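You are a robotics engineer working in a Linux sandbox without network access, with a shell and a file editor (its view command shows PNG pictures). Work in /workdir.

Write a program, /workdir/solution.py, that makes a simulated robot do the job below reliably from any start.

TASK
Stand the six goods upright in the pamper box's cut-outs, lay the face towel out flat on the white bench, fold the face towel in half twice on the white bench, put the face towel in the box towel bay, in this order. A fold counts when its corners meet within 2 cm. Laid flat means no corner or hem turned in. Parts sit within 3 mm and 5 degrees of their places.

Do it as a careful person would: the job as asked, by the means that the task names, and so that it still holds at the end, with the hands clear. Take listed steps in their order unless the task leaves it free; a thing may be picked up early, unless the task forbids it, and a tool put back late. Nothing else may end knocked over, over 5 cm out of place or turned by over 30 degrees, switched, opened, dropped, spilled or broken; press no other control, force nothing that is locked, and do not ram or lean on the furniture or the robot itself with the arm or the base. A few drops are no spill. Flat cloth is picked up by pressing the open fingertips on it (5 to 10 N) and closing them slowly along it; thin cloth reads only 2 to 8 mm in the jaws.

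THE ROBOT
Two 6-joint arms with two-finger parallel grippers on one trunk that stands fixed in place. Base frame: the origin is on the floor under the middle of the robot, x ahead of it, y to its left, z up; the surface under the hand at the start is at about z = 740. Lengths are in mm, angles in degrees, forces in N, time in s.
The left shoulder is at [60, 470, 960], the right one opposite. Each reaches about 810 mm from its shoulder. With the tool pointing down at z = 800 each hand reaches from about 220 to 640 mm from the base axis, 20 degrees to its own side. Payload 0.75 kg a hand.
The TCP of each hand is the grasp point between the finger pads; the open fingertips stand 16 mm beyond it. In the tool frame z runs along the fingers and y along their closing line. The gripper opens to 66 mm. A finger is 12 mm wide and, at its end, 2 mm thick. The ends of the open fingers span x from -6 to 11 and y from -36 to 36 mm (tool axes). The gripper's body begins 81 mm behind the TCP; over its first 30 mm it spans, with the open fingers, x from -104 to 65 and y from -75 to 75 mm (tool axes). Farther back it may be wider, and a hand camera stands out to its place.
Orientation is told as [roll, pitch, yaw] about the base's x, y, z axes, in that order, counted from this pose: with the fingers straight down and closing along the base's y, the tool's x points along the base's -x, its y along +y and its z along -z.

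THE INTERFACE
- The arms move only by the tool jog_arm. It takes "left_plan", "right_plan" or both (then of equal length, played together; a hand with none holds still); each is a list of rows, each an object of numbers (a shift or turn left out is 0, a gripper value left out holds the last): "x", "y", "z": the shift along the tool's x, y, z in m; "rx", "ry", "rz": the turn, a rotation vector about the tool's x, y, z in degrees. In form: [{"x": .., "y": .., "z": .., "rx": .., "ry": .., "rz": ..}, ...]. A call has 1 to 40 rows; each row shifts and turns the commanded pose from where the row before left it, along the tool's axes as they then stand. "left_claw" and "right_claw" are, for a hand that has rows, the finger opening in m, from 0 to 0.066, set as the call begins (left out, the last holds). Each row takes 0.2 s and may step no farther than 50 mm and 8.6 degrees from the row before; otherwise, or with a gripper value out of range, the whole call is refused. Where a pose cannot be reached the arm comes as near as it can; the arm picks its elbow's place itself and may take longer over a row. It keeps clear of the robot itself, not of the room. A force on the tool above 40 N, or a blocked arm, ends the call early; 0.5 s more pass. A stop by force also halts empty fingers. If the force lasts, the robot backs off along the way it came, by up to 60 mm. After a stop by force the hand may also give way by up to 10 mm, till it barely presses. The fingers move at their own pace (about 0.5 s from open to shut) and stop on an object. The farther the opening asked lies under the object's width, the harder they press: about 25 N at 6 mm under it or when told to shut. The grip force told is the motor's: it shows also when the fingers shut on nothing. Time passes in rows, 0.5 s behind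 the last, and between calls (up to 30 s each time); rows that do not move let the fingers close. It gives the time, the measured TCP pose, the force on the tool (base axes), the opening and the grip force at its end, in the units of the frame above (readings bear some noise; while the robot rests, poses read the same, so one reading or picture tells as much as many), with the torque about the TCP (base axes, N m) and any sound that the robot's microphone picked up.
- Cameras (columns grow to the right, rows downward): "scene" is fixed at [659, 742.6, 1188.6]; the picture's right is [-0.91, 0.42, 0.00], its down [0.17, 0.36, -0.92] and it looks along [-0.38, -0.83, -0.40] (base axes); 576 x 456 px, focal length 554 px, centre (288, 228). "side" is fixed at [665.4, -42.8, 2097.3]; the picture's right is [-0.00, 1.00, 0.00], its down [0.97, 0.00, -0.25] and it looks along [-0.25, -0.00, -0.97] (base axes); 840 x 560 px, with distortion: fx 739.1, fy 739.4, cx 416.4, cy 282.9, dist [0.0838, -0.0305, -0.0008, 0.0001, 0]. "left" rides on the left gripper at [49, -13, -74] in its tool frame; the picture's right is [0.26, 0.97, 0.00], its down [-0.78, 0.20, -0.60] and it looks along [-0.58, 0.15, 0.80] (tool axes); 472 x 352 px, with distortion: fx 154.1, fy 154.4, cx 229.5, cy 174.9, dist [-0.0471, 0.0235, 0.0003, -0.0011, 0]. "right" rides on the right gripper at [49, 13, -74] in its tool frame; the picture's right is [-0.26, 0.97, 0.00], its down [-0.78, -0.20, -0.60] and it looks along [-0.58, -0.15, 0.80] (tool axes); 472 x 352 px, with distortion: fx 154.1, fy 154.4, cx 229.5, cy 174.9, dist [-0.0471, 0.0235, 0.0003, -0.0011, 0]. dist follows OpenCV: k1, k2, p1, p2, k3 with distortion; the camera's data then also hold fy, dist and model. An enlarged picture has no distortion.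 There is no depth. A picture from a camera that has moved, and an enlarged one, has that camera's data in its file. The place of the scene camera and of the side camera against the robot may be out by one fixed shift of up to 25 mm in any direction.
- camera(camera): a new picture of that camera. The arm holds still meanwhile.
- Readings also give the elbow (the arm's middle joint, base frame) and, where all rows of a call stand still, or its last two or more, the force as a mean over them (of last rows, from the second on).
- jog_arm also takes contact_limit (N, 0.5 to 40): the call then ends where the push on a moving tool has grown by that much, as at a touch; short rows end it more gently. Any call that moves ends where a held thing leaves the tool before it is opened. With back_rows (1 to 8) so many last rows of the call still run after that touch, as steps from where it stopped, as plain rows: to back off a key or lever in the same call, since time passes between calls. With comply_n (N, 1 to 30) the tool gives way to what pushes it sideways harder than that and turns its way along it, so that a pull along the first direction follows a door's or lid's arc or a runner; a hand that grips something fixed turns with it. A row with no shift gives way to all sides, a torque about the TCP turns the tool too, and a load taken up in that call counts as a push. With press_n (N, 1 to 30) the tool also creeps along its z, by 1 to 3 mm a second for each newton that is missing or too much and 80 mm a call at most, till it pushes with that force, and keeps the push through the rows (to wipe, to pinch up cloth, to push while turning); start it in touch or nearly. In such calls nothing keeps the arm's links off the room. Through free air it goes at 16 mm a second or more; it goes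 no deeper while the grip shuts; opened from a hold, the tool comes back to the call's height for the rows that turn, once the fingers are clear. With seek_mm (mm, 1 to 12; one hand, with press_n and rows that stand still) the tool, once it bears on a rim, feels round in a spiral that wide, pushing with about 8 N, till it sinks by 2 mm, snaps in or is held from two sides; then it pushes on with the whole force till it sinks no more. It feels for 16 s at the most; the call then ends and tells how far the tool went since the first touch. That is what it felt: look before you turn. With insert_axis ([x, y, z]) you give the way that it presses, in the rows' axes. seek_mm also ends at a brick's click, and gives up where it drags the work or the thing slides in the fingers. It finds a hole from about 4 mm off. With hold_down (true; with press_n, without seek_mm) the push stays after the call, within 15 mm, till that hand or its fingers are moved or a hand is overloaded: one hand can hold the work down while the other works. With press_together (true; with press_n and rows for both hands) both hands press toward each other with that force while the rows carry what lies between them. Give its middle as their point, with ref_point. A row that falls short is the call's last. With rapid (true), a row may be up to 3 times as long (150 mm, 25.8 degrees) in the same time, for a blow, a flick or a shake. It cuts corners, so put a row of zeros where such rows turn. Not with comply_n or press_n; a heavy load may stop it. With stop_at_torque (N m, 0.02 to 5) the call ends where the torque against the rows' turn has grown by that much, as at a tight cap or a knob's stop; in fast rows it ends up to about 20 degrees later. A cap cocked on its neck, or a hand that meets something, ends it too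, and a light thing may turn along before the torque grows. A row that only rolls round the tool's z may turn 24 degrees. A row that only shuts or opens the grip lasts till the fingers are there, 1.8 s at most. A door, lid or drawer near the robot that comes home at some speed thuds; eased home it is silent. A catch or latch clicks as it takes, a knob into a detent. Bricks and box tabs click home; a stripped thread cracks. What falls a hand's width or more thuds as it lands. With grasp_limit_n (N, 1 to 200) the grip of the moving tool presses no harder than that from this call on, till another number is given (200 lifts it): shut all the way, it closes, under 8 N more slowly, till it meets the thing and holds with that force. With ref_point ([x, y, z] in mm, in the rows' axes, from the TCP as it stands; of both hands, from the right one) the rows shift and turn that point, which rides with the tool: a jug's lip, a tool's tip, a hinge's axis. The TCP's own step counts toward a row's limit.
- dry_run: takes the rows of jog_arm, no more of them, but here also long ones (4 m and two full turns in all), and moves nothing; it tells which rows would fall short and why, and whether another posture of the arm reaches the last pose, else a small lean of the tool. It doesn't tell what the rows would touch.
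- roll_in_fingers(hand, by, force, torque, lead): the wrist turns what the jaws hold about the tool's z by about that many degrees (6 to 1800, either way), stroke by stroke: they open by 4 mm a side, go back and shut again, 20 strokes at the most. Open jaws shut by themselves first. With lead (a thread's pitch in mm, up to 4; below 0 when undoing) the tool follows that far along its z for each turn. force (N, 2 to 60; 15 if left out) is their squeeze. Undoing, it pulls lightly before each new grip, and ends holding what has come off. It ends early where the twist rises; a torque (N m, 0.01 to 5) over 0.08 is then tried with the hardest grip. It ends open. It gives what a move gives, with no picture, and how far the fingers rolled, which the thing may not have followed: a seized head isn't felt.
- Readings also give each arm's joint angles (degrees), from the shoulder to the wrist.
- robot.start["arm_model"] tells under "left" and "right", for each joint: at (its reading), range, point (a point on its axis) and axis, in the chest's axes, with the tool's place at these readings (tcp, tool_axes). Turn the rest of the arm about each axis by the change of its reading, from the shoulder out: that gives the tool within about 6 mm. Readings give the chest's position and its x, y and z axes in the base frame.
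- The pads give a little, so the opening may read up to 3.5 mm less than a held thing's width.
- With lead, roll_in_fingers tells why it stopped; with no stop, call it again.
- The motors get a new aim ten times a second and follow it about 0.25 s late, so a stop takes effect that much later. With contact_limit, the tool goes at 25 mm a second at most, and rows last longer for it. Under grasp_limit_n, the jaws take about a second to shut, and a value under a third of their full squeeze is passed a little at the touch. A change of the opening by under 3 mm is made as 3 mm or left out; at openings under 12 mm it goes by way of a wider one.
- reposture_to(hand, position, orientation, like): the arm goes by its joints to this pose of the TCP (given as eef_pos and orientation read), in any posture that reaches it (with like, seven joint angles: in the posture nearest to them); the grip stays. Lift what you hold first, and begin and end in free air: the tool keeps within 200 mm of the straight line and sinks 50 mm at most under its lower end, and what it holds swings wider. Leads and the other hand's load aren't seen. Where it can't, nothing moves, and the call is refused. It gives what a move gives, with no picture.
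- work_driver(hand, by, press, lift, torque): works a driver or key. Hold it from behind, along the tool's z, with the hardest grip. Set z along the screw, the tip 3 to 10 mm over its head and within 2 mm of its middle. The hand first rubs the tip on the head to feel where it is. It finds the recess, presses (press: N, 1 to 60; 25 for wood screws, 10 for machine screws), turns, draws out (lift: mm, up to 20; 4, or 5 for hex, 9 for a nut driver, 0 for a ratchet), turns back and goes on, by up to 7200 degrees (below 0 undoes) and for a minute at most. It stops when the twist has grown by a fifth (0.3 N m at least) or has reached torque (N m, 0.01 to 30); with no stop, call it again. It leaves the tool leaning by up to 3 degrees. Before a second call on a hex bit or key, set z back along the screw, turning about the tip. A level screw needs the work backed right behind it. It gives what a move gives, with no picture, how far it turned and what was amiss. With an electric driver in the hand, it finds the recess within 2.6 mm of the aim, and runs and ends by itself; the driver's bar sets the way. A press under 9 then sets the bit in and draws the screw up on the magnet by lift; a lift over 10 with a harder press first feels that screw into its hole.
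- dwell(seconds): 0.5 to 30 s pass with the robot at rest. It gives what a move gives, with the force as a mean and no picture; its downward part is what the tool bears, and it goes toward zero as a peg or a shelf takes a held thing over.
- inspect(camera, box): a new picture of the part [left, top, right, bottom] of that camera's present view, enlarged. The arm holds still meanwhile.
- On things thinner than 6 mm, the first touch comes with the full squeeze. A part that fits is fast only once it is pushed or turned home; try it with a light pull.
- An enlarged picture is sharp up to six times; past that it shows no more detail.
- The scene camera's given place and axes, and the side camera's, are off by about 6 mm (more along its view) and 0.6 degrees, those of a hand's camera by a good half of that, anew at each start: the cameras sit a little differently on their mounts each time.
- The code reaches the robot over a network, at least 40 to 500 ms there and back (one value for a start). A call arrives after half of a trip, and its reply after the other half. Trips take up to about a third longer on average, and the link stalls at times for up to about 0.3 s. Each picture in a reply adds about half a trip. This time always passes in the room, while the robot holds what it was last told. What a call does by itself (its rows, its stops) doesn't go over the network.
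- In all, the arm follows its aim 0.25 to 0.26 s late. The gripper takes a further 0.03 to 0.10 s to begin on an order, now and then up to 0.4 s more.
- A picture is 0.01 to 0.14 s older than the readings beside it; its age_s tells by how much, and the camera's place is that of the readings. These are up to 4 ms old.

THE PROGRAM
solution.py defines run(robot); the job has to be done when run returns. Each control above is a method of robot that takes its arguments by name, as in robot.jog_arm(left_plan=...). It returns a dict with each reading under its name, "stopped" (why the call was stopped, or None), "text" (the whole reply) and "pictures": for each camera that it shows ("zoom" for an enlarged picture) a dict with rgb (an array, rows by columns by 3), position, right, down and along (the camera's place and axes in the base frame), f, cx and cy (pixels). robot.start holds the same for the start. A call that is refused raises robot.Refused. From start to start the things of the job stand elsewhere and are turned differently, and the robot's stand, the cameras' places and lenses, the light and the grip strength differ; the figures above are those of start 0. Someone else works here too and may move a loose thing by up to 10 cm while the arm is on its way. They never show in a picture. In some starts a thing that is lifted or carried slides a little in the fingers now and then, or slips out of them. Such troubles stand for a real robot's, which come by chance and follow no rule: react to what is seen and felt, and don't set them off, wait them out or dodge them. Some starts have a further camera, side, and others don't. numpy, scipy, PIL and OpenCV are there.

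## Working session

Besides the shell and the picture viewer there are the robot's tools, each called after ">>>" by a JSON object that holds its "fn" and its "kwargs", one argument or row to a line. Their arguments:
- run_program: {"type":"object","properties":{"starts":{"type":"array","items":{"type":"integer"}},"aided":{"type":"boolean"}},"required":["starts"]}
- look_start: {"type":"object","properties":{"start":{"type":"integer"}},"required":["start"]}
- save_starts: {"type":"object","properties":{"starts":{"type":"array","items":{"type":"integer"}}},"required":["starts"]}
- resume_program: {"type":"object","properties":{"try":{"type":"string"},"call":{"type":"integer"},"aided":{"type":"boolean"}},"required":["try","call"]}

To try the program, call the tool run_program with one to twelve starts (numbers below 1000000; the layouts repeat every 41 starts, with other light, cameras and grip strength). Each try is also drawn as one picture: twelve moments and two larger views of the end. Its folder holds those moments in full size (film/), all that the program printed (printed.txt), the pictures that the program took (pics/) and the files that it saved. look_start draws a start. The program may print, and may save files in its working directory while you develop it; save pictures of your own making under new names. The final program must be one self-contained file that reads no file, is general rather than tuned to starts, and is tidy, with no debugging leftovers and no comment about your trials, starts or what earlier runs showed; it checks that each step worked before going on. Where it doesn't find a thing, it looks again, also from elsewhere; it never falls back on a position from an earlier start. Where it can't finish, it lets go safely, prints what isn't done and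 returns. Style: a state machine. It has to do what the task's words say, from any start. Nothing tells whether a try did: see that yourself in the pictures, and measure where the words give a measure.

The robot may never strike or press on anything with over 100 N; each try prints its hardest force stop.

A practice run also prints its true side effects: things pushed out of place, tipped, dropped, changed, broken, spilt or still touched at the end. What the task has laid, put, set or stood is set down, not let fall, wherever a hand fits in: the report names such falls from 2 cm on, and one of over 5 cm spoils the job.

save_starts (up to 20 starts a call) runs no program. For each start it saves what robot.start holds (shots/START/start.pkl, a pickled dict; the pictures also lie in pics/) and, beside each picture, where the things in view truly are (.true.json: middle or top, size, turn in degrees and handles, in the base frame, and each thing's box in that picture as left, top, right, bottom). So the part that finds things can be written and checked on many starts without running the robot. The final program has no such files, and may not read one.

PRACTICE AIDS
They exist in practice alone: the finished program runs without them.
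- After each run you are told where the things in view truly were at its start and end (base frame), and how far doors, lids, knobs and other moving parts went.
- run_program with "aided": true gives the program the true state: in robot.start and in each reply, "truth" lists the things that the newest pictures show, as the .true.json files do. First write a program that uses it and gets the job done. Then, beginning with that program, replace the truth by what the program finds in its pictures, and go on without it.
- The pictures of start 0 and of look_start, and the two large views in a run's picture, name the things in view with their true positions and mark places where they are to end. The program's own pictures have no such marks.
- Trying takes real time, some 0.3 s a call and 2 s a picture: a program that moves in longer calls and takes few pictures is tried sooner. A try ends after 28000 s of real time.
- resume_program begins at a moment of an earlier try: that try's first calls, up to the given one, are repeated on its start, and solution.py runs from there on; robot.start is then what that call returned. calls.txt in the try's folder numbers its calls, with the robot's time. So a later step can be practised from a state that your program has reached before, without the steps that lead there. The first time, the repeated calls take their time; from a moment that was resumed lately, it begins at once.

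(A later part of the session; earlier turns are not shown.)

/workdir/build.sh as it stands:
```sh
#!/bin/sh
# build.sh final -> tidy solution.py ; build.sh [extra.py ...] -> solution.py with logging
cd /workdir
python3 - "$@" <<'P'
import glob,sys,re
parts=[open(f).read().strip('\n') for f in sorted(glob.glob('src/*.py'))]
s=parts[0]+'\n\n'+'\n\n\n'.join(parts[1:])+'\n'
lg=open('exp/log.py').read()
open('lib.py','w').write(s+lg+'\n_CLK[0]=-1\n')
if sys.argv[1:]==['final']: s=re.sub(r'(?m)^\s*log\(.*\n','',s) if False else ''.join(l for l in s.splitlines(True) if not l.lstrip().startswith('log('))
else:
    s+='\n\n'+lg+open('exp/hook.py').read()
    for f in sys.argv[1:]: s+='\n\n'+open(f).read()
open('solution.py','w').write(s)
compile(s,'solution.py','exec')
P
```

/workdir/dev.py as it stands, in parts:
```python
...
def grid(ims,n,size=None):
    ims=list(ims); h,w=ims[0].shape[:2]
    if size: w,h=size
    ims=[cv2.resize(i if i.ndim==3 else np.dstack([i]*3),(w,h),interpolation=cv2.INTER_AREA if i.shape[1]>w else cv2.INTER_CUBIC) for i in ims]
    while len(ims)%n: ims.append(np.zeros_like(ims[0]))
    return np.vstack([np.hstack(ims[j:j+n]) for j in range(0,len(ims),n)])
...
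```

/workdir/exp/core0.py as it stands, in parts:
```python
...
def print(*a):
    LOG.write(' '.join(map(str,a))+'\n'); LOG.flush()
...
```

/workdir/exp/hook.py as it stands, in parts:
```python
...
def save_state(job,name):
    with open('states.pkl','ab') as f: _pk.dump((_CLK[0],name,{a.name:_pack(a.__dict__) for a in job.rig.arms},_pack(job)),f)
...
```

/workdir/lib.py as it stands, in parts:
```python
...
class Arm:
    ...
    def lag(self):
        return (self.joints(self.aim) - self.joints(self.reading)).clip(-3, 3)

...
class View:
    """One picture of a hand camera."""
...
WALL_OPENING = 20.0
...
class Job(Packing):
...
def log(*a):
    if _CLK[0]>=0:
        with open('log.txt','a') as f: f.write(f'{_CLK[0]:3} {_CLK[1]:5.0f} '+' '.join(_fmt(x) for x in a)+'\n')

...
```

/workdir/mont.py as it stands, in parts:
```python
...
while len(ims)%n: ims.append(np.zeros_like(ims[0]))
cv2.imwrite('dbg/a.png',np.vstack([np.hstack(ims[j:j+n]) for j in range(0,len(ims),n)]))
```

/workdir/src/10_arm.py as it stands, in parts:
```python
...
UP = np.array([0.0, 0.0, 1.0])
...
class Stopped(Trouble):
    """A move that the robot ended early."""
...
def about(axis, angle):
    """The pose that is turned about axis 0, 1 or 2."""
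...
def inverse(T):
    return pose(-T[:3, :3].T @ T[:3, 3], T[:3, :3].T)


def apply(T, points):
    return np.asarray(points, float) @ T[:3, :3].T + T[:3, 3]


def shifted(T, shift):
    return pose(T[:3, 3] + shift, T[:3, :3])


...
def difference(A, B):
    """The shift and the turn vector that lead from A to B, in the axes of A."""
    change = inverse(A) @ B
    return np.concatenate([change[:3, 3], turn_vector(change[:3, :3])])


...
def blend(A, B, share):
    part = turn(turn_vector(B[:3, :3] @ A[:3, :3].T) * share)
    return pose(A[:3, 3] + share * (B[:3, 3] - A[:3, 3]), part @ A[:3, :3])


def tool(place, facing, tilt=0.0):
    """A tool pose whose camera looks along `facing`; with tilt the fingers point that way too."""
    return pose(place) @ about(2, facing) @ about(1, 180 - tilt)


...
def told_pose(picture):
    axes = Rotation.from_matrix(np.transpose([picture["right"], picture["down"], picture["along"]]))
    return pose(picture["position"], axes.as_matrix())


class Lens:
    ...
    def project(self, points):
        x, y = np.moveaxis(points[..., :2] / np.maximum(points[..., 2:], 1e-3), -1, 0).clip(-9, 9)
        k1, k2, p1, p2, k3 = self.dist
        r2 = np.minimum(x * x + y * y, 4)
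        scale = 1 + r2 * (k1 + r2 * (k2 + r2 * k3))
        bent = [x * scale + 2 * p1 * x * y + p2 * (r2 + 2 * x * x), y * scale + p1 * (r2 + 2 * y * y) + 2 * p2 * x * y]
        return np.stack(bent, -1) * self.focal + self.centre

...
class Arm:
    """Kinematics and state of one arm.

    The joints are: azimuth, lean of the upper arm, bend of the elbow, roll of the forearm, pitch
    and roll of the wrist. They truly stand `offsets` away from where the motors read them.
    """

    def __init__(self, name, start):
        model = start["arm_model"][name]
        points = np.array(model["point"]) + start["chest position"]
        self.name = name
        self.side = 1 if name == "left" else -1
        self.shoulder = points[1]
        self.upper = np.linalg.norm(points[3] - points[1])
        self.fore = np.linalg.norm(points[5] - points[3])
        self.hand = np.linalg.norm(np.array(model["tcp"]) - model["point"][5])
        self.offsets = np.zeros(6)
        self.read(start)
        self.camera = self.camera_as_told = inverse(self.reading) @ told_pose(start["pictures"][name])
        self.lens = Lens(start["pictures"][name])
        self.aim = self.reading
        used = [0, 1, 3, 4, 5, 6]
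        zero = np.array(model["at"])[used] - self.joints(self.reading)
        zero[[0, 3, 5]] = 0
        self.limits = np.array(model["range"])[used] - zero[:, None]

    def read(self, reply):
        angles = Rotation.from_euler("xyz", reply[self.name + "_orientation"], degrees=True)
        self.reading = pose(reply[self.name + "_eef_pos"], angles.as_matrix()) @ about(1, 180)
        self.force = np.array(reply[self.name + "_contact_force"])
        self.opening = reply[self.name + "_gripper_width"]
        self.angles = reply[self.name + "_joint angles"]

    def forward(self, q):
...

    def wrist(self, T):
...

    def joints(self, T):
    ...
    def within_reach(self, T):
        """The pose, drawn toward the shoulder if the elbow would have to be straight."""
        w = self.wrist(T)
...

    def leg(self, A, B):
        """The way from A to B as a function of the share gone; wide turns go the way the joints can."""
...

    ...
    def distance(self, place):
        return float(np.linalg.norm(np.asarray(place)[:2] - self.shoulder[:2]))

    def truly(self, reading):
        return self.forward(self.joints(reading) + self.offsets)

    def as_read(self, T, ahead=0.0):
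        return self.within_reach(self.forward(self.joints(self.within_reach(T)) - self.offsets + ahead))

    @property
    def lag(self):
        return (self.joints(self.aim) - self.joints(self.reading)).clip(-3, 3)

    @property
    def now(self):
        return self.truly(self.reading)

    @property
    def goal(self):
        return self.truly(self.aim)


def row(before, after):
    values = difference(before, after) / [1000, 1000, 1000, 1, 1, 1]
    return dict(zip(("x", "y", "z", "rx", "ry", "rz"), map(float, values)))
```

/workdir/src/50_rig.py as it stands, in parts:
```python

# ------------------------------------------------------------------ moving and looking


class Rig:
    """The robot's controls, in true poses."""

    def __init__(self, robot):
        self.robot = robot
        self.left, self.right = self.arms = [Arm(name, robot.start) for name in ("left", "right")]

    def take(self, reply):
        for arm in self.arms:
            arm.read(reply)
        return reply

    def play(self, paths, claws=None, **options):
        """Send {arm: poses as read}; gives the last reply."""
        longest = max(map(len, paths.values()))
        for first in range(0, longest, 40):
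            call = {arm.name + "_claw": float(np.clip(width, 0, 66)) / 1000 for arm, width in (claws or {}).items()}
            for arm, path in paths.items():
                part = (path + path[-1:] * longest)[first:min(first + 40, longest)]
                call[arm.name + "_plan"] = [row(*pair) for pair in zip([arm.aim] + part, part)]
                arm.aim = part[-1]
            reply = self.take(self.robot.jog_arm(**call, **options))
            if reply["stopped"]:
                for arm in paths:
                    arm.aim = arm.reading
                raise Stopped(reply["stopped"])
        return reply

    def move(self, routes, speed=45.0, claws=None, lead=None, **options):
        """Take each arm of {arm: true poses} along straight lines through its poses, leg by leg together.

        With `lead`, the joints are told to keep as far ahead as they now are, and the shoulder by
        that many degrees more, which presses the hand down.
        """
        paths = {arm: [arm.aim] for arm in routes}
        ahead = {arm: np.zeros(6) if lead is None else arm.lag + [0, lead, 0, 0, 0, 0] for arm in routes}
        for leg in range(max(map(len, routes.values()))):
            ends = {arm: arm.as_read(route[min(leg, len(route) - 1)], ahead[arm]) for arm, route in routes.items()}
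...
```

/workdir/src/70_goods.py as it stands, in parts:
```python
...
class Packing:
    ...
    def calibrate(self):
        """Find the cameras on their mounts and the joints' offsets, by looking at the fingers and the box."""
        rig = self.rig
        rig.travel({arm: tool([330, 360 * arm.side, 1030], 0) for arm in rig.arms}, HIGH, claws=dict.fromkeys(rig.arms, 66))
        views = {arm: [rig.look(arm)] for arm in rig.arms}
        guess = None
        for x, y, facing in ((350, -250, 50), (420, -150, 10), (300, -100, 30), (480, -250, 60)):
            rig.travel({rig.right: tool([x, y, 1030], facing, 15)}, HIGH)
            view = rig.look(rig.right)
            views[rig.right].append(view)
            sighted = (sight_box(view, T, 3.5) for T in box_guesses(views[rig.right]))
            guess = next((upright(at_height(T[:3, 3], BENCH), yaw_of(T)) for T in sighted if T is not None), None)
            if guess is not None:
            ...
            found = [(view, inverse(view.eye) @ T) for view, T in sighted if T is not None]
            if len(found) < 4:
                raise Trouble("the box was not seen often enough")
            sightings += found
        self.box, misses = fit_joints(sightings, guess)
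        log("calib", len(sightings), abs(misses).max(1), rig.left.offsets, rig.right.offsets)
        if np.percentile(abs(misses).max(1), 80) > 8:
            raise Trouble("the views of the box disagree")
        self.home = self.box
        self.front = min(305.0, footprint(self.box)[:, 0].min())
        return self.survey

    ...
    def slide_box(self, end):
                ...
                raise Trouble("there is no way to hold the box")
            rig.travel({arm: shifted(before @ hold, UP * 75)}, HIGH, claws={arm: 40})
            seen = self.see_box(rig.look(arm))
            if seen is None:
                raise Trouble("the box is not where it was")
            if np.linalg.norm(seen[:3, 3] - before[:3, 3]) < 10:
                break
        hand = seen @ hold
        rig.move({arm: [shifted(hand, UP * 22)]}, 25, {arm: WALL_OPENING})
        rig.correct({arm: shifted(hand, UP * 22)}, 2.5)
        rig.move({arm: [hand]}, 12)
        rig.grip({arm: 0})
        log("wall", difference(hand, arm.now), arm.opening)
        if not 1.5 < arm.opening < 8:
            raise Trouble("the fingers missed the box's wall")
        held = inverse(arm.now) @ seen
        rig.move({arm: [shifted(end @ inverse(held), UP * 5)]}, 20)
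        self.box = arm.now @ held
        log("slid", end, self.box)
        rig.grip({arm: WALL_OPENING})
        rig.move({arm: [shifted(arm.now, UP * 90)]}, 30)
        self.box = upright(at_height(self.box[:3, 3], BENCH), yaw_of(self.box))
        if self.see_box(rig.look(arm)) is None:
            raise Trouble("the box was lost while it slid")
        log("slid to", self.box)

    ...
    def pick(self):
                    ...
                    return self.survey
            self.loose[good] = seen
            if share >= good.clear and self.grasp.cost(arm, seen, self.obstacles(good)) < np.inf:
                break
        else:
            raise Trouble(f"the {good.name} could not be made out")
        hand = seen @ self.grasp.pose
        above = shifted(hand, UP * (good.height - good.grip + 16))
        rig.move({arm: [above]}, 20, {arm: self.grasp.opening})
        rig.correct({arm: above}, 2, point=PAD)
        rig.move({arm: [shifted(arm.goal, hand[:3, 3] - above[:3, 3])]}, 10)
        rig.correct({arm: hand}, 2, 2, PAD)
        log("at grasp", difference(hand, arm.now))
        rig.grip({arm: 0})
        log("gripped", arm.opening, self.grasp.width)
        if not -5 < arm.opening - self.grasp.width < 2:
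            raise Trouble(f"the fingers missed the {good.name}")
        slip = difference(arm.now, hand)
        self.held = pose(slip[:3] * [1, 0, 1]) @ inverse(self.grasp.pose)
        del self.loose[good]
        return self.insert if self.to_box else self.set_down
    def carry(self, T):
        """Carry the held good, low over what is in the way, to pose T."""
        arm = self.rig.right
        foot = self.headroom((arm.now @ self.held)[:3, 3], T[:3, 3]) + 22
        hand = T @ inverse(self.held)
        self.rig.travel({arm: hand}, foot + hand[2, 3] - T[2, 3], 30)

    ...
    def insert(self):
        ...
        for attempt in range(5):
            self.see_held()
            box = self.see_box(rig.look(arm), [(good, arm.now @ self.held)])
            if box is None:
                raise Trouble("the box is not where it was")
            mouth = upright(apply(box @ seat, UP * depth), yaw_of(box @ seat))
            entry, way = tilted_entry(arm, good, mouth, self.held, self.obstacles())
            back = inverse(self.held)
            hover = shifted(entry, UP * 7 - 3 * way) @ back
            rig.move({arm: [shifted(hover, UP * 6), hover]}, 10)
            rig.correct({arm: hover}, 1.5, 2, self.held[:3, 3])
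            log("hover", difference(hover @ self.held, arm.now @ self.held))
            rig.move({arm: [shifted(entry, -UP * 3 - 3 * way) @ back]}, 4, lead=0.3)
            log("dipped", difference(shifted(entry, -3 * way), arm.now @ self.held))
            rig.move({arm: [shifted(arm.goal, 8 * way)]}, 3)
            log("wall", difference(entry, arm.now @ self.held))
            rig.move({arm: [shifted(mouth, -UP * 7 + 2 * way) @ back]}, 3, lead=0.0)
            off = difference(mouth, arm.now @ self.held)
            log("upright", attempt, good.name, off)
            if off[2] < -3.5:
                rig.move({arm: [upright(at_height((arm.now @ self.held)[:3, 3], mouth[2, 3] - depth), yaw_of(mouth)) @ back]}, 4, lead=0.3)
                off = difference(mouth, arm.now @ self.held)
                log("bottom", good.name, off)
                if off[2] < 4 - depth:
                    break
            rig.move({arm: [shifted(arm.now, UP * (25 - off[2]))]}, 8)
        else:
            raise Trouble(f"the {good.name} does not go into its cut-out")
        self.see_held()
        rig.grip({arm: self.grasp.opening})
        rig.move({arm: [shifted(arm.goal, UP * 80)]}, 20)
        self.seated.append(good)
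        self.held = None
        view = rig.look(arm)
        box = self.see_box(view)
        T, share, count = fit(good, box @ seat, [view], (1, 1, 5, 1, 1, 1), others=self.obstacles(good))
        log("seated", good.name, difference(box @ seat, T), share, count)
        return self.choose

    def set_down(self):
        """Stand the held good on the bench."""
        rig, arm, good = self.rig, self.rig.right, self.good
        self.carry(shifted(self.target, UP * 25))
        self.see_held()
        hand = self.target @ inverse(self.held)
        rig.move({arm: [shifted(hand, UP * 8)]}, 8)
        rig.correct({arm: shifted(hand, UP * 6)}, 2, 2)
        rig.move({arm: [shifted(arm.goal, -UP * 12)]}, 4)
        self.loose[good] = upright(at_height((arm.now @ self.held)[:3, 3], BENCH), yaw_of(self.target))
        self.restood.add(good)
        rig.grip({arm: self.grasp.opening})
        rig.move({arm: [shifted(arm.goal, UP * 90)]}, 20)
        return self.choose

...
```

>>> {"fn": "run_program", "kwargs": {
  "starts": [5,8,4,10]
}}

```text
start 5: the program ran to its end; ended at 212 s after 71 calls; force stops 0; side effects: none; picture: runs/018_start5/film.png
truly, at the start (base frame, mm): pamper box middle [464.0, -1.0, 760.0], turned -87.0 degrees; lip balm middle [507.0, -383.0, 773.0], turned 5.0 degrees; guest soap middle [393.0, -423.0, 764.0], turned -166.0 degrees; salts tube middle [324.0, -238.0, 784.0], turned -110.0 degrees; butter tin middle [355.0, -163.0, 761.0], turned -119.0 degrees; bath oil bottle middle [658.0, -205.0, 781.0], turned -142.0 degrees; beeswax candle middle [376.0, -356.0, 764.0], turned -78.0 degrees; face towel middle [394.0, 273.0, 763.0], its own corners [[468.0, 318.0, 752.0], [416.0, 238.0, 743.0], [464.0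, 256.0, 743.0], [292.0, 358.0, 743.0]], 22% lying open; white bench top [590.0, 60.0, 740.0], turned -90.0 degrees; box towel bay top [400.0, -4.0, 744.0], turned -87.0 degrees
truly, at the end (base frame, mm): pamper box middle [464.0, -1.0, 760.0], turned -87.0 degrees; lip balm middle [507.0, -383.0, 773.0], turned 5.0 degrees; guest soap middle [393.0, -423.0, 764.0], turned -166.0 degrees; salts tube middle [324.0, -238.0, 784.0], turned -110.0 degrees; butter tin middle [355.0, -163.0, 761.0], turned -119.0 degrees; bath oil bottle middle [658.0, -205.0, 781.0], turned -142.0 degrees; beeswax candle middle [376.0, -356.0, 764.0], turned -78.0 degrees; face towel middle [394.0, 273.0, 763.0], its own corners [[468.0, 318.0, 752.0], [416.0, 238.0, 743.0], [464.0, 256.0, 743.0], [292.0, 358.0, 743.0]], 22% lying open; white bench top [590.0, 60.0, 740.0], turned -90.0 degrees; box towel bay top [400.0, -4.0, 744.0], turned -87.0 degrees

start 8: the program ran to its end; ended at 225 s after 71 calls; force stops 0; side effects: none; picture: runs/018_start8/film.png
truly, at the start (base frame, mm): pamper box middle [474.0, -78.0, 760.0], turned -82.0 degrees; lip balm middle [486.0, -422.0, 773.0], turned 49.0 degrees; guest soap middle [663.0, -289.0, 764.0], turned 147.0 degrees; salts tube middle [286.0, -436.0, 784.0], turned -45.0 degrees; butter tin middle [377.0, -262.0, 761.0], turned -143.0 degrees; bath oil bottle middle [475.0, -325.0, 781.0], turned -140.0 degrees; beeswax candle middle [560.0, -409.0, 764.0], turned 61.0 degrees; face towel middle [373.0, 201.0, 763.0], its own corners [[449.0, 217.0, 749.0], [386.0, 157.0, 742.0], [443.0, 166.0, 743.0], [289.0, 297.0, 743.0]], 22% lying open; white bench top [540.0, 10.0, 740.0], turned -90.0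 degrees; box towel bay top [410.0, -87.0, 744.0], turned -82.0 degrees
truly, at the end (base frame, mm): pamper box middle [474.0, -78.0, 760.0], turned -82.0 degrees; lip balm middle [486.0, -422.0, 773.0], turned 49.0 degrees; guest soap middle [663.0, -289.0, 764.0], turned 147.0 degrees; salts tube middle [286.0, -436.0, 784.0], turned -45.0 degrees; butter tin middle [377.0, -262.0, 761.0], turned -143.0 degrees; bath oil bottle middle [475.0, -325.0, 781.0], turned -140.0 degrees; beeswax candle middle [560.0, -409.0, 764.0], turned 61.0 degrees; face towel middle [373.0, 201.0, 763.0], its own corners [[449.0, 217.0, 749.0], [386.0, 157.0, 742.0], [443.0, 166.0, 743.0], [289.0, 297.0, 743.0]], 22% lying open; white bench top [540.0, 10.0, 740.0], turned -90.0 degrees; box towel bay top [410.0, -87.0, 744.0], turned -82.0 degrees

start 4: the program ran to its end; ended at 244 s after 71 calls; force stops 0; side effects: none; picture: runs/018_start4/film.png
truly, at the start (base frame, mm): pamper box middle [449.0, -92.0, 760.0], turned -83.0 degrees; lip balm middle [232.0, -186.0, 773.0], turned 138.0 degrees; guest soap middle [407.0, -486.0, 764.0], turned -143.0 degrees; salts tube middle [445.0, -289.0, 784.0], turned 47.0 degrees; butter tin middle [658.0, -370.0, 761.0], turned 170.0 degrees; bath oil bottle middle [322.0, -346.0, 781.0], turned 32.0 degrees; beeswax candle middle [435.0, -405.0, 764.0], turned -100.0 degrees; face towel middle [442.0, 225.0, 764.0], its own corners [[518.0, 259.0, 751.0], [459.0, 185.0, 743.0], [515.0, 202.0, 743.0], [343.0, 317.0, 743.0]], 23% lying open; white bench top [540.0, -40.0, 740.0], turned -90.0 degrees; box towel bay top [385.0, -100.0, 744.0], turned -83.0 degrees
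truly, at the end (base frame, mm): pamper box middle [449.0, -92.0, 760.0], turned -83.0 degrees; lip balm middle [232.0, -186.0, 773.0], turned 138.0 degrees; guest soap middle [407.0, -486.0, 764.0], turned -143.0 degrees; salts tube middle [445.0, -289.0, 784.0], turned 47.0 degrees; butter tin middle [658.0, -370.0, 761.0], turned 170.0 degrees; bath oil bottle middle [322.0, -346.0, 781.0], turned 32.0 degrees; beeswax candle middle [435.0, -405.0, 764.0], turned -100.0 degrees; face towel middle [442.0, 225.0, 764.0], its own corners [[518.0, 259.0, 751.0], [459.0, 185.0, 743.0], [515.0, 202.0, 743.0], [343.0, 317.0, 743.0]], 23% lying open; white bench top [540.0, -40.0, 740.0], turned -90.0 degrees; box towel bay top [385.0, -100.0, 744.0], turned -83.0 degrees

start 10: the program ran to its end; ended at 207 s after 70 calls; force stops 0; side effects: none; picture: runs/018_start10/film.png
truly, at the start (base frame, mm): pamper box middle [480.0, 20.0, 760.0], turned 82.0 degrees; lip balm middle [229.0, -290.0, 773.0], turned -151.0 degrees; guest soap middle [294.0, -252.0, 764.0], turned 32.0 degrees; salts tube middle [583.0, -337.0, 784.0], turned -112.0 degrees; butter tin middle [478.0, -181.0, 761.0], turned -3.0 degrees; bath oil bottle middle [584.0, -167.0, 781.0], turned 57.0 degrees; beeswax candle middle [403.0, -284.0, 764.0], turned -17.0 degrees; face towel middle [334.0, 350.0, 763.0], its own corners [[415.0, 362.0, 768.0], [341.0, 301.0, 743.0], [400.0, 303.0, 743.0], [265.0, 464.0, 743.0]], 24% lying open; white bench top [490.0, 110.0, 740.0], turned -90.0 degrees; box towel bay top [545.0, 11.0, 744.0], turned 82.0 degrees
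truly, at the end (base frame, mm): pamper box middle [480.0, 20.0, 760.0], turned 82.0 degrees; lip balm middle [229.0, -290.0, 773.0], turned -151.0 degrees; guest soap middle [294.0, -252.0, 764.0], turned 32.0 degrees; salts tube middle [583.0, -337.0, 784.0], turned -112.0 degrees; butter tin middle [478.0, -181.0, 761.0], turned -3.0 degrees; bath oil bottle middle [584.0, -167.0, 781.0], turned 57.0 degrees; beeswax candle middle [403.0, -284.0, 764.0], turned -17.0 degrees; face towel middle [334.0, 350.0, 763.0], its own corners [[415.0, 362.0, 768.0], [341.0, 301.0, 743.0], [400.0, 303.0, 743.0], [265.0, 464.0, 743.0]], 24% lying open; white bench top [490.0, 110.0, 740.0], turned -90.0 degrees; box towel bay top [545.0, 11.0, 744.0], turned 82.0 degrees
```

```bash
cd /workdir && cat > t2.py <<'E'
import pickle,numpy as np,matplotlib;matplotlib.use('Agg');import matplotlib.pyplot as P
fig,ax=P.subplots(3,8,figsize=(20,9))
k=0
for s in (5,8,4,10):
    D=pickle.load(open(f'runs/018_start{s}/lag.pkl','rb'))
    for h in('left','right'):
        d=[x for x in D if x[0]==h];a0,r0,pre,a,r=[np.array([x[i] for x in d]) for i in range(2,7)]
        reach=306*np.sin(np.radians(r[:,1]))+300*np.sin(np.radians(r[:,1]+r[:,2]))+100*np.sin(np.radians(r[:,1]+r[:,2]+r[:,4]))
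        fore=300*np.sin(np.radians(r[:,1]+r[:,2]))+100*np.sin(np.radians(r[:,1]+r[:,2]+r[:,4]))
        for row,(j,x) in enumerate(((1,reach),(2,fore),(0,reach))):
            mv=(r-r0)[:,j];c=np.where(abs(mv)<.4,'gray',np.where(mv>0,'r','b'))
            ax[row,k].scatter(x,(a-r)[:,j],c=c,s=12);ax[row,k].grid();ax[row,k].set_ylim(*[(-3,1),(-.8,1),(-.6,.6)][row])
        ax[0,k].set_title(f'{s}{h}');k+=1
P.tight_layout();P.savefig('dbg/a.png',dpi=90)
E
python3 t2.py
```

```text
Traceback (most recent call last):
  File "/workdir/t2.py", line 1, in <module>
    import pickle,numpy as np,matplotlib;matplotlib.use('Agg');import matplotlib.pyplot as P
    ^^^^^^^^^^^^^^^^^^^^^^^^^^^^^^^^^^^^
ModuleNotFoundError: No module named 'matplotlib'
```

View /workdir/dbg/a.png

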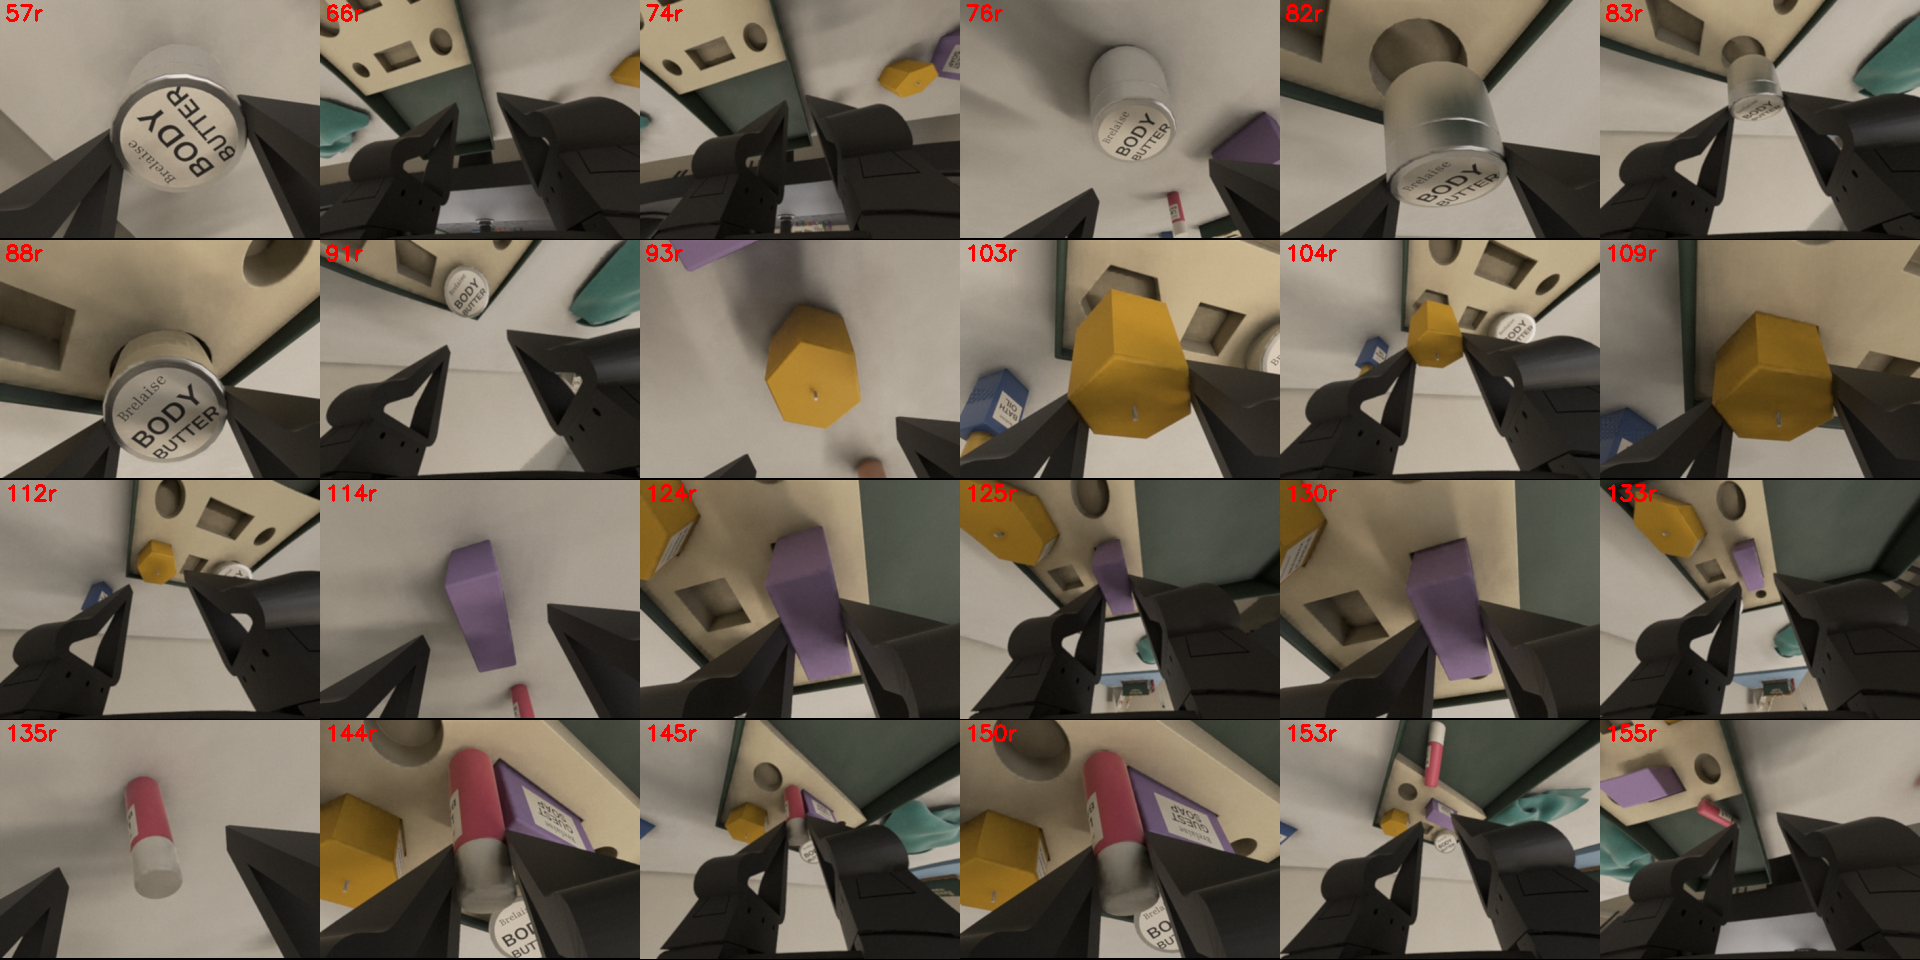

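```bash
cd /workdir && cat > t2.py <<'E'
import pickle,numpy as np,cv2
im=np.full((660,1600,3),255,np.uint8)
k=0
for s in (5,8,4,10):
    D=pickle.load(open(f'runs/018_start{s}/lag.pkl','rb'))
    for h in('left','right'):
        d=[x for x in D if x[0]==h];a0,r0,pre,a,r=[np.array([x[i] for x in d]) for i in range(2,7)]
        fore=300*np.sin(np.radians(r[:,1]+r[:,2]))+100*np.sin(np.radians(r[:,1]+r[:,2]+r[:,4]))
        reach=306*np.sin(np.radians(r[:,1]))+fore
        for row,(j,x) in enumerate(((1,reach),(2,fore),(0,reach))):
            lo,hi=[(-3,1),(-1,1),(-.75,.75)][row]
            mv=(r-r0)[:,j];Y=lambda v:int(row*220+210-(v-lo)/(hi-lo)*200)
            for g in np.arange(-3,1.1,.5):
                if lo<=g<=hi: cv2.line(im,(k*200,Y(g)),(k*200+190,Y(g)),(0,0,0) if g==0 else (200,200,200))
            for xx,yy,m in zip(x,(a-r)[:,j],mv): cv2.circle(im,(int(k*200+(xx-150)/500*190),Y(yy)),2,(150,150,150) if abs(m)<.4 else (0,0,255) if m>0 else (255,0,0),-1)
        k+=1
cv2.imwrite('dbg/a.png',im)
E
python3 t2.py
```

```text
(no output)
```

View /workdir/dbg/a.png

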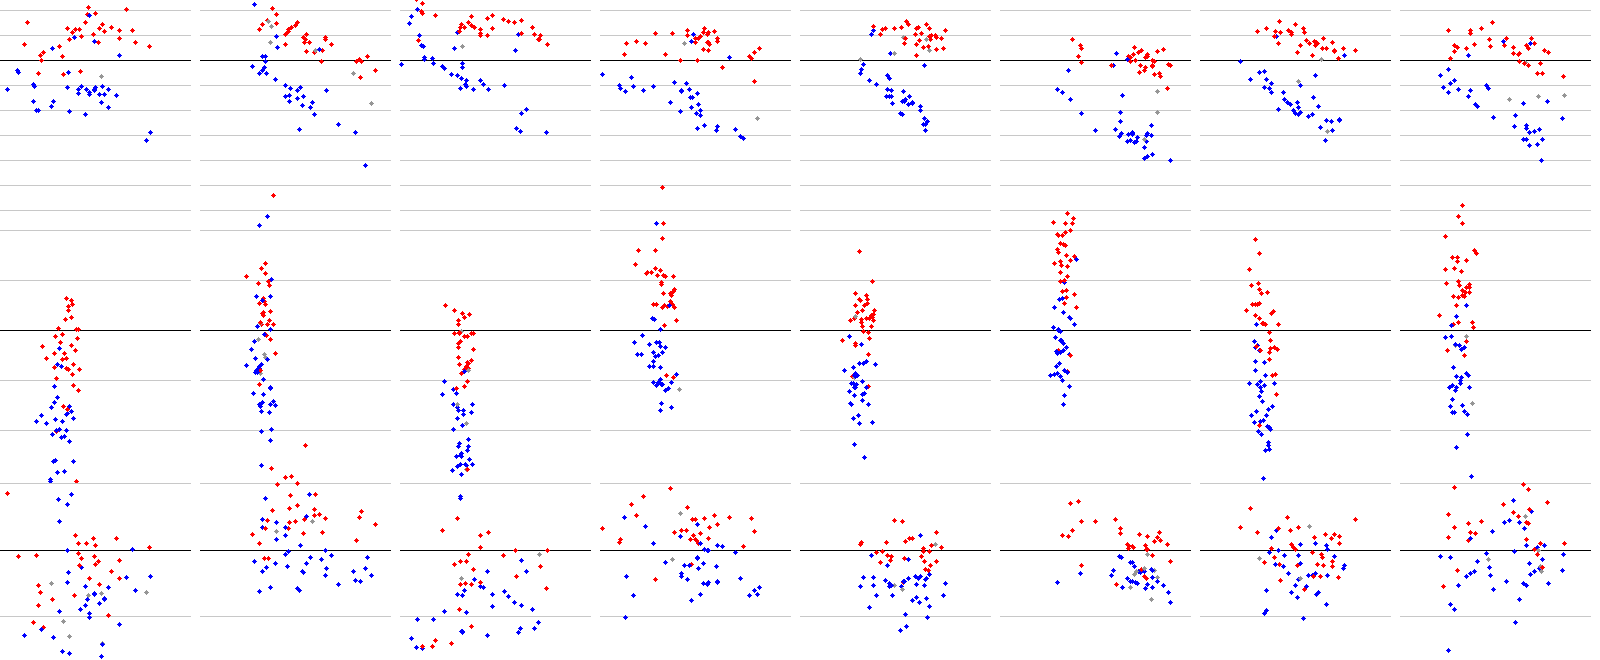

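```bash
cd /workdir && python3 - <<'E'
s=open('/workdir/src/10_arm.py').read()
s=s.replace('''    and roll of the wrist. They truly stand `offsets` away from where the motors read them.
''','''    and roll of the wrist. They truly stand `offsets` away from where the motors read them. `goal`
    is the true pose that is wanted and `aim` what the robot was told to get there.
''')
s=s.replace("        self.aim = self.reading\n","        self.halt()\n")
a=s.index("    def as_read(");b=s.index("def row(")
s=s[:a]+'''    @property
    def now(self):
        return self.truly(self.reading)

    def halt(self):
        self.aim, self.goal = self.reading, self.now
        self.trim, self.slack = np.zeros(6), 0.0

    def command(self, T, press=0.0):
        """The aim for the next goal. The shoulder has much friction, so that it must lead when it rises."""
        q = self.joints(self.within_reach(T))
        band = 0.003 * self.distance(T[:3, 3] - 100 * T[:3, 2])
        self.slack = np.clip(self.slack + 4 * (q[1] - self.joints(self.goal)[1]), -band, 0)
        self.goal = T
        lead = self.trim + [0, 0.2 + self.slack + press, 0, 0, 0, 0]
        return self.within_reach(self.forward(q - self.offsets + lead))

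    def learn(self, gain=1.0):
        """Make later aims allow for what the joints now lack, in free air."""
        lack = self.joints(self.within_reach(self.goal)) - self.joints(self.now)
        self.trim = (self.trim + gain * lack).clip(-1.2, 1.2)


'''+s[b:]
open('/workdir/src/10_arm.py','w').write(s)

open('/workdir/src/50_rig.py','w').write('''
# ------------------------------------------------------------------ moving and looking


class Rig:
    """The robot's controls, in true poses."""

    def __init__(self, robot):
        self.robot = robot
        self.left, self.right = self.arms = [Arm(name, robot.start) for name in ("left", "right")]

    def take(self, reply):
        for arm in self.arms:
            arm.read(reply)
        return reply

    def play(self, paths, claws=None, **options):
        """Send {arm: aims}, all equally many."""
        aims = {arm: [arm.aim] for arm in paths}
        for step in zip(*paths.values()):
            parts = max(rows_for(aims[arm][-1], aim, 49, 8.4) for arm, aim in zip(paths, step))
            for arm, aim in zip(paths, step):
                aims[arm] += [blend(aims[arm][-1], aim, (k + 1) / parts) for k in range(parts)]
        for begin in range(0, len(aims[arm]) - 1, 40):
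            call = {arm.name + "_claw": float(np.clip(width, 0, 66)) / 1000 for arm, width in (claws or {}).items()}
            for arm in paths:
                part = aims[arm][begin:begin + 41]
                call[arm.name + "_plan"] = [row(*pair) for pair in zip(part, part[1:])]
                arm.aim = part[-1]
            reply = self.take(self.robot.jog_arm(**call, **options))
            if reply["stopped"]:
                for arm in paths:
                    arm.halt()
                raise Stopped(reply["stopped"])

    def move(self, routes, speed=30.0, claws=None, press=0.0, **options):
        """Take each arm of {arm: true poses} along straight lines through its poses, leg by leg together.

        The speed is in mm a row. With `press` the shoulder leads downward by so many degrees more.
        """
        paths = {arm: [] for arm in routes}
        for ends in zip(*routes.values()):
            legs = {arm: arm.leg(arm.goal, end) for arm, end in zip(routes, ends)}
            count = max(rows_for(way(s), way(s + 0.2), speed / 5, 1.0) for way in legs.values() for s in (0, 0.4, 0.8))
            steps = np.arange(1, count + 1) / count
            for arm, way in legs.items():
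                paths[arm] += [arm.command(way(s), press) for s in steps - 0.08 * np.sin(2 * np.pi * steps)]
        self.play(paths, claws, **options)

    def travel(self, targets, height, speed=30.0, claws=None):
        """Go to {arm: true pose}, and sideways only at this height or above it."""
        routes = {}
        for arm, T in targets.items():
            routes[arm] = [shifted(end, UP * max(0.0, height - end[2, 3])) for end in (arm.goal, T)] + [T]
            arm.trim = np.zeros(6)
        self.move(routes, speed, claws)

    def shift(self, arm, by, speed=20.0, **options):
        self.move({arm: [shifted(arm.goal, by)]}, speed, **options)

    def grip(self, claws, **options):
        self.play({arm: [arm.aim] * 3 for arm in claws}, claws, **options)

    def correct(self, arms, tolerance, tries=2):
        """Work off what the soft joints leave between the goals and where the tools are."""
        for _ in range(tries):
            astray = [arm for arm in arms if np.linalg.norm(arm.goal[:3, 3] - arm.now[:3, 3]) > tolerance]
            if not astray:
                return
            for arm in astray:
                arm.learn()
            self.play({arm: [arm.command(arm.goal)] for arm in astray})

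    def press(self, arms, rows, claws=None, **options):
        """A call in which the robot feels its own way, so that its aim is only roughly known after it."""
        try:
            self.play({arm: [arm.aim] * rows for arm in arms}, claws, **options)
        except Stopped:
            pass
        for arm in arms:
            arm.halt()

    def resync(self, *arms):
        """Tell the arms, which are in free air, their aims anew."""
        for arm in arms:
            arm.halt()
            angles = Rotation.from_matrix((arm.aim @ about(1, -180))[:3, :3]).as_euler("xyz", degrees=True)
            self.take(self.robot.reposture_to(hand=arm.name, position=arm.aim[:3, 3].tolist(), orientation=angles.tolist()))

    def look(self, arm, at=None):
        """A picture of the hand's camera, enlarged round the points `at` if given."""
        if at is None:
            picture = self.robot.camera(camera=arm.name)["pictures"][arm.name]
        else:
            pixels = arm.lens.project(apply(inverse(arm.now @ arm.camera), at))
            size = arm.lens.size
            half = size * np.clip((np.ptp(pixels, axis=0) / size).max(), 0.2, 1) / 2
            middle = np.clip((pixels.min(0) + pixels.max(0)) / 2, half, size - half)
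            box = [int(round(edge)) for edge in (*(middle - half), *(middle + half))]
            picture = self.robot.inspect(camera=arm.name, box=box)["pictures"]["zoom"]
        arm.reading = told_pose(picture) @ inverse(arm.camera_as_told)
        return View(picture, arm)


def rows_for(A, B, shift, angle):
    """How many rows lead from A to B if each may shift and turn so far."""
    sizes = np.linalg.norm(difference(A, B).reshape(2, 3), axis=1)
    return max(1, int(np.ceil((sizes / [shift, angle]).max())))
''')

s=open('/workdir/src/70_goods.py').read()
s=s.replace('''        rig = self.rig
        rig.travel({arm: tool([330, 360''','''        rig = self.rig
        rig.resync(*rig.arms)
        rig.travel({arm: tool([330, 360''')
s=s.replace('''        self.home = self.box
''','''        rig.resync(*rig.arms)
        self.home = self.box
''')
s=s.replace('''        rig.move({arm: [shifted(hand, UP * 22)]}, 25, {arm: WALL_OPENING})
        rig.correct({arm: shifted(hand, UP * 22)}, 2.5)
        rig.move({arm: [hand]}, 12)''','''        rig.move({arm: [shifted(hand, UP * 22)]}, 18, {arm: WALL_OPENING})
        arm.learn()
        rig.move({arm: [hand]}, 8)''')
s=s.replace("rig.move({arm: [shifted(end @ inverse(held), UP * 5)]}, 20)","rig.move({arm: [shifted(end @ inverse(held), UP * 2)]}, 14)")
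s=s.replace("rig.move({arm: [shifted(arm.now, UP * 90)]}, 30)","rig.shift(arm, UP * 80)")
a=s.index("        rig.move({arm: [above]}, 20");b=s.index('        log("at grasp"')
s=s[:a]+'''        rig.move({arm: [above]}, 14, {arm: self.grasp.opening})
        rig.correct([arm], 3)
        arm.learn(0.7)
        rig.move({arm: [hand]}, 7)
        rig.correct([arm], 3)
'''+s[b:]
s=s.replace("rig.travel({arm: hand}, foot + hand[2, 3] - T[2, 3], 30)","rig.travel({arm: hand}, foot + hand[2, 3] - T[2, 3], 20)")
a=s.index("            hover = shifted(entry");b=s.index('            off = difference(mouth, arm.now @ self.held)\n            log("upright"')
s=s[:a]+'''            for height in (12, 6):
                rig.move({arm: [shifted(entry, UP * height - 3 * way) @ back]}, 6)
                log("hover", difference(arm.goal @ self.held, arm.now @ self.held))
                arm.learn(0.7)
            rig.move({arm: [shifted(entry, -UP * 3 - 3 * way) @ back]}, 3, press=0.3)
            log("dipped", difference(shifted(entry, -3 * way), arm.now @ self.held))
            rig.shift(arm, 7 * way, 2, press=0.3)
            log("wall", difference(entry, arm.now @ self.held))
            rig.move({arm: [shifted(mouth, -UP * 7 + 2 * way) @ back]}, 3, press=0.3)
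'''+s[b:]
s=s.replace("@ back]}, 4, lead=0.3)","@ back]}, 3, press=0.3)")
s=s.replace("rig.move({arm: [shifted(arm.now, UP * (25 - off[2]))]}, 8)","rig.move({arm: [shifted(arm.now, UP * (25 - off[2]))]}, 6)")
s=s.replace("rig.move({arm: [shifted(arm.goal, UP * 80)]}, 20)","rig.shift(arm, UP * 75, 14)").replace("rig.move({arm: [shifted(arm.goal, UP * 90)]}, 20)","rig.shift(arm, UP * 75, 14)")
s=s.replace('''        rig.move({arm: [shifted(hand, UP * 8)]}, 8)
        rig.correct({arm: shifted(hand, UP * 6)}, 2, 2)
        rig.move({arm: [shifted(arm.goal, -UP * 12)]}, 4)
''','''        rig.move({arm: [shifted(hand, UP * 9)]}, 6)
        arm.learn()
        rig.move({arm: [hand]}, 3, press=0.3)
''')
open('/workdir/src/70_goods.py','w').write(s)
E
cat > exp/g1.py <<'E'
def run(robot):
    job=Job(robot);state=job.calibrate;n=0
    while state and n<4:
        try:
            log('==',state.__name__);save_state(job,state.__name__);state=state()
        except Trouble as e:
            log('TROUBLE',e);print('trouble',e);n+=1
            arm=job.rig.right
            if job.box is None or arm.opening>8 and 'does not go' in str(e): return
            job.rig.look(arm);job.rig.grip({arm:max(40,arm.opening+10)});job.rig.shift(arm,UP*80);job.rig.resync(arm);state=job.survey
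E
./build.sh exp/g1.py
```

```text
(no output)
```

>>> {"fn": "run_program", "kwargs": {
  "starts": [5,4,8]
}}

```text
start 5: the program ran to its end; ended at 378 s after 228 calls; force stops 0; side effects: none; picture: runs/019_start5/film.png
truly, at the start (base frame, mm): pamper box middle [464.0, -1.0, 760.0], turned -87.0 degrees; lip balm middle [507.0, -383.0, 773.0], turned 5.0 degrees; guest soap middle [393.0, -423.0, 764.0], turned -166.0 degrees; salts tube middle [324.0, -238.0, 784.0], turned -110.0 degrees; butter tin middle [355.0, -163.0, 761.0], turned -119.0 degrees; bath oil bottle middle [658.0, -205.0, 781.0], turned -142.0 degrees; beeswax candle middle [376.0, -356.0, 764.0], turned -78.0 degrees; face towel middle [394.0, 273.0, 763.0], its own corners [[468.0, 318.0, 752.0], [416.0, 238.0, 743.0], [464.0, 256.0, 743.0], [292.0, 358.0, 743.0]], 22% lying open; white bench top [590.0, 60.0, 740.0], turned -90.0 degrees; box towel bay top [400.0, -4.0, 744.0], turned -87.0 degrees
truly, at the end (base frame, mm): pamper box middle [401.0, -76.0, 760.0], turned -87.0 degrees; lip balm middle [462.0, -6.0, 787.0], turned 39.0 degrees; guest soap middle [465.0, -70.0, 778.0], turned -87.0 degrees; salts tube middle [469.0, -136.0, 798.0], turned -121.0 degrees; butter tin middle [523.0, -8.0, 775.0], turned -162.0 degrees; bath oil bottle middle [528.0, -70.0, 795.0], turned -87.0 degrees; beeswax candle middle [531.0, -129.0, 778.0], turned -86.0 degrees; face towel middle [394.0, 273.0, 763.0], its own corners [[468.0, 318.0, 752.0], [416.0, 238.0, 743.0], [464.0, 256.0, 743.0], [292.0, 358.0, 743.0]], 22% lying open; white bench top [590.0, 60.0, 740.0], turned -90.0 degrees; box towel bay top [336.0, -80.0, 744.0], turned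 -87.0 degrees
trouble the fingers missed the butter tin

start 4: the program ran to its end; ended at 277 s after 170 calls; force stops 0; side effects: none; picture: runs/019_start4/film.png
truly, at the start (base frame, mm): pamper box middle [449.0, -92.0, 760.0], turned -83.0 degrees; lip balm middle [232.0, -186.0, 773.0], turned 138.0 degrees; guest soap middle [407.0, -486.0, 764.0], turned -143.0 degrees; salts tube middle [445.0, -289.0, 784.0], turned 47.0 degrees; butter tin middle [658.0, -370.0, 761.0], turned 170.0 degrees; bath oil bottle middle [322.0, -346.0, 781.0], turned 32.0 degrees; beeswax candle middle [435.0, -405.0, 764.0], turned -100.0 degrees; face towel middle [442.0, 225.0, 764.0], its own corners [[518.0, 259.0, 751.0], [459.0, 185.0, 743.0], [515.0, 202.0, 743.0], [343.0, 317.0, 743.0]], 23% lying open; white bench top [540.0, -40.0, 740.0], turned -90.0 degrees; box towel bay top [385.0, -100.0, 744.0], turned -83.0 degrees
truly, at the end (base frame, mm): pamper box middle [414.0, -151.0, 760.0], turned -82.0 degrees; lip balm middle [469.0, -77.0, 787.0], turned 139.0 degrees; guest soap middle [479.0, -140.0, 778.0], turned -82.0 degrees; salts tube middle [487.0, -207.0, 798.0], turned 47.0 degrees; butter tin middle [532.0, -73.0, 775.0], turned -176.0 degrees; bath oil bottle middle [540.0, -135.0, 795.0], turned 99.0 degrees; beeswax candle middle [548.0, -193.0, 778.0], turned -81.0 degrees; face towel middle [442.0, 225.0, 764.0], its own corners [[518.0, 259.0, 751.0], [459.0, 185.0, 743.0], [515.0, 202.0, 743.0], [343.0, 317.0, 743.0]], 23% lying open; white bench top [540.0, -40.0, 740.0], turned -90.0 degrees; box towel bay top [349.0, -160.0, 744.0], turned -82.0 degrees

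start 8: the program ran to its end; ended at 263 s after 173 calls; force stops 0; side effects: none; picture: runs/019_start8/film.png
truly, at the start (base frame, mm): pamper box middle [474.0, -78.0, 760.0], turned -82.0 degrees; lip balm middle [486.0, -422.0, 773.0], turned 49.0 degrees; guest soap middle [663.0, -289.0, 764.0], turned 147.0 degrees; salts tube middle [286.0, -436.0, 784.0], turned -45.0 degrees; butter tin middle [377.0, -262.0, 761.0], turned -143.0 degrees; bath oil bottle middle [475.0, -325.0, 781.0], turned -140.0 degrees; beeswax candle middle [560.0, -409.0, 764.0], turned 61.0 degrees; face towel middle [373.0, 201.0, 763.0], its own corners [[449.0, 217.0, 749.0], [386.0, 157.0, 742.0], [443.0, 166.0, 743.0], [289.0, 297.0, 743.0]], 22% lying open; white bench top [540.0, 10.0, 740.0], turned -90.0 degrees; box towel bay top [410.0, -87.0, 744.0], turned -82.0 degrees
truly, at the end (base frame, mm): pamper box middle [388.0, -103.0, 760.0], turned -83.0 degrees; lip balm middle [444.0, -29.0, 787.0], turned 112.0 degrees; guest soap middle [453.0, -93.0, 778.0], turned -83.0 degrees; salts tube middle [460.0, -159.0, 798.0], turned -23.0 degrees; butter tin middle [507.0, -26.0, 775.0], turned -50.0 degrees; bath oil bottle middle [514.0, -88.0, 795.0], turned -82.0 degrees; beeswax candle middle [522.0, -148.0, 778.0], turned 98.0 degrees; face towel middle [373.0, 201.0, 763.0], its own corners [[449.0, 217.0, 749.0], [386.0, 157.0, 742.0], [443.0, 166.0, 743.0], [289.0, 297.0, 743.0]], 22% lying open; white bench top [540.0, 10.0, 740.0], turned -90.0 degrees; box towel bay top [324.0, -111.0, 744.0], turned -83.0 degrees
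```

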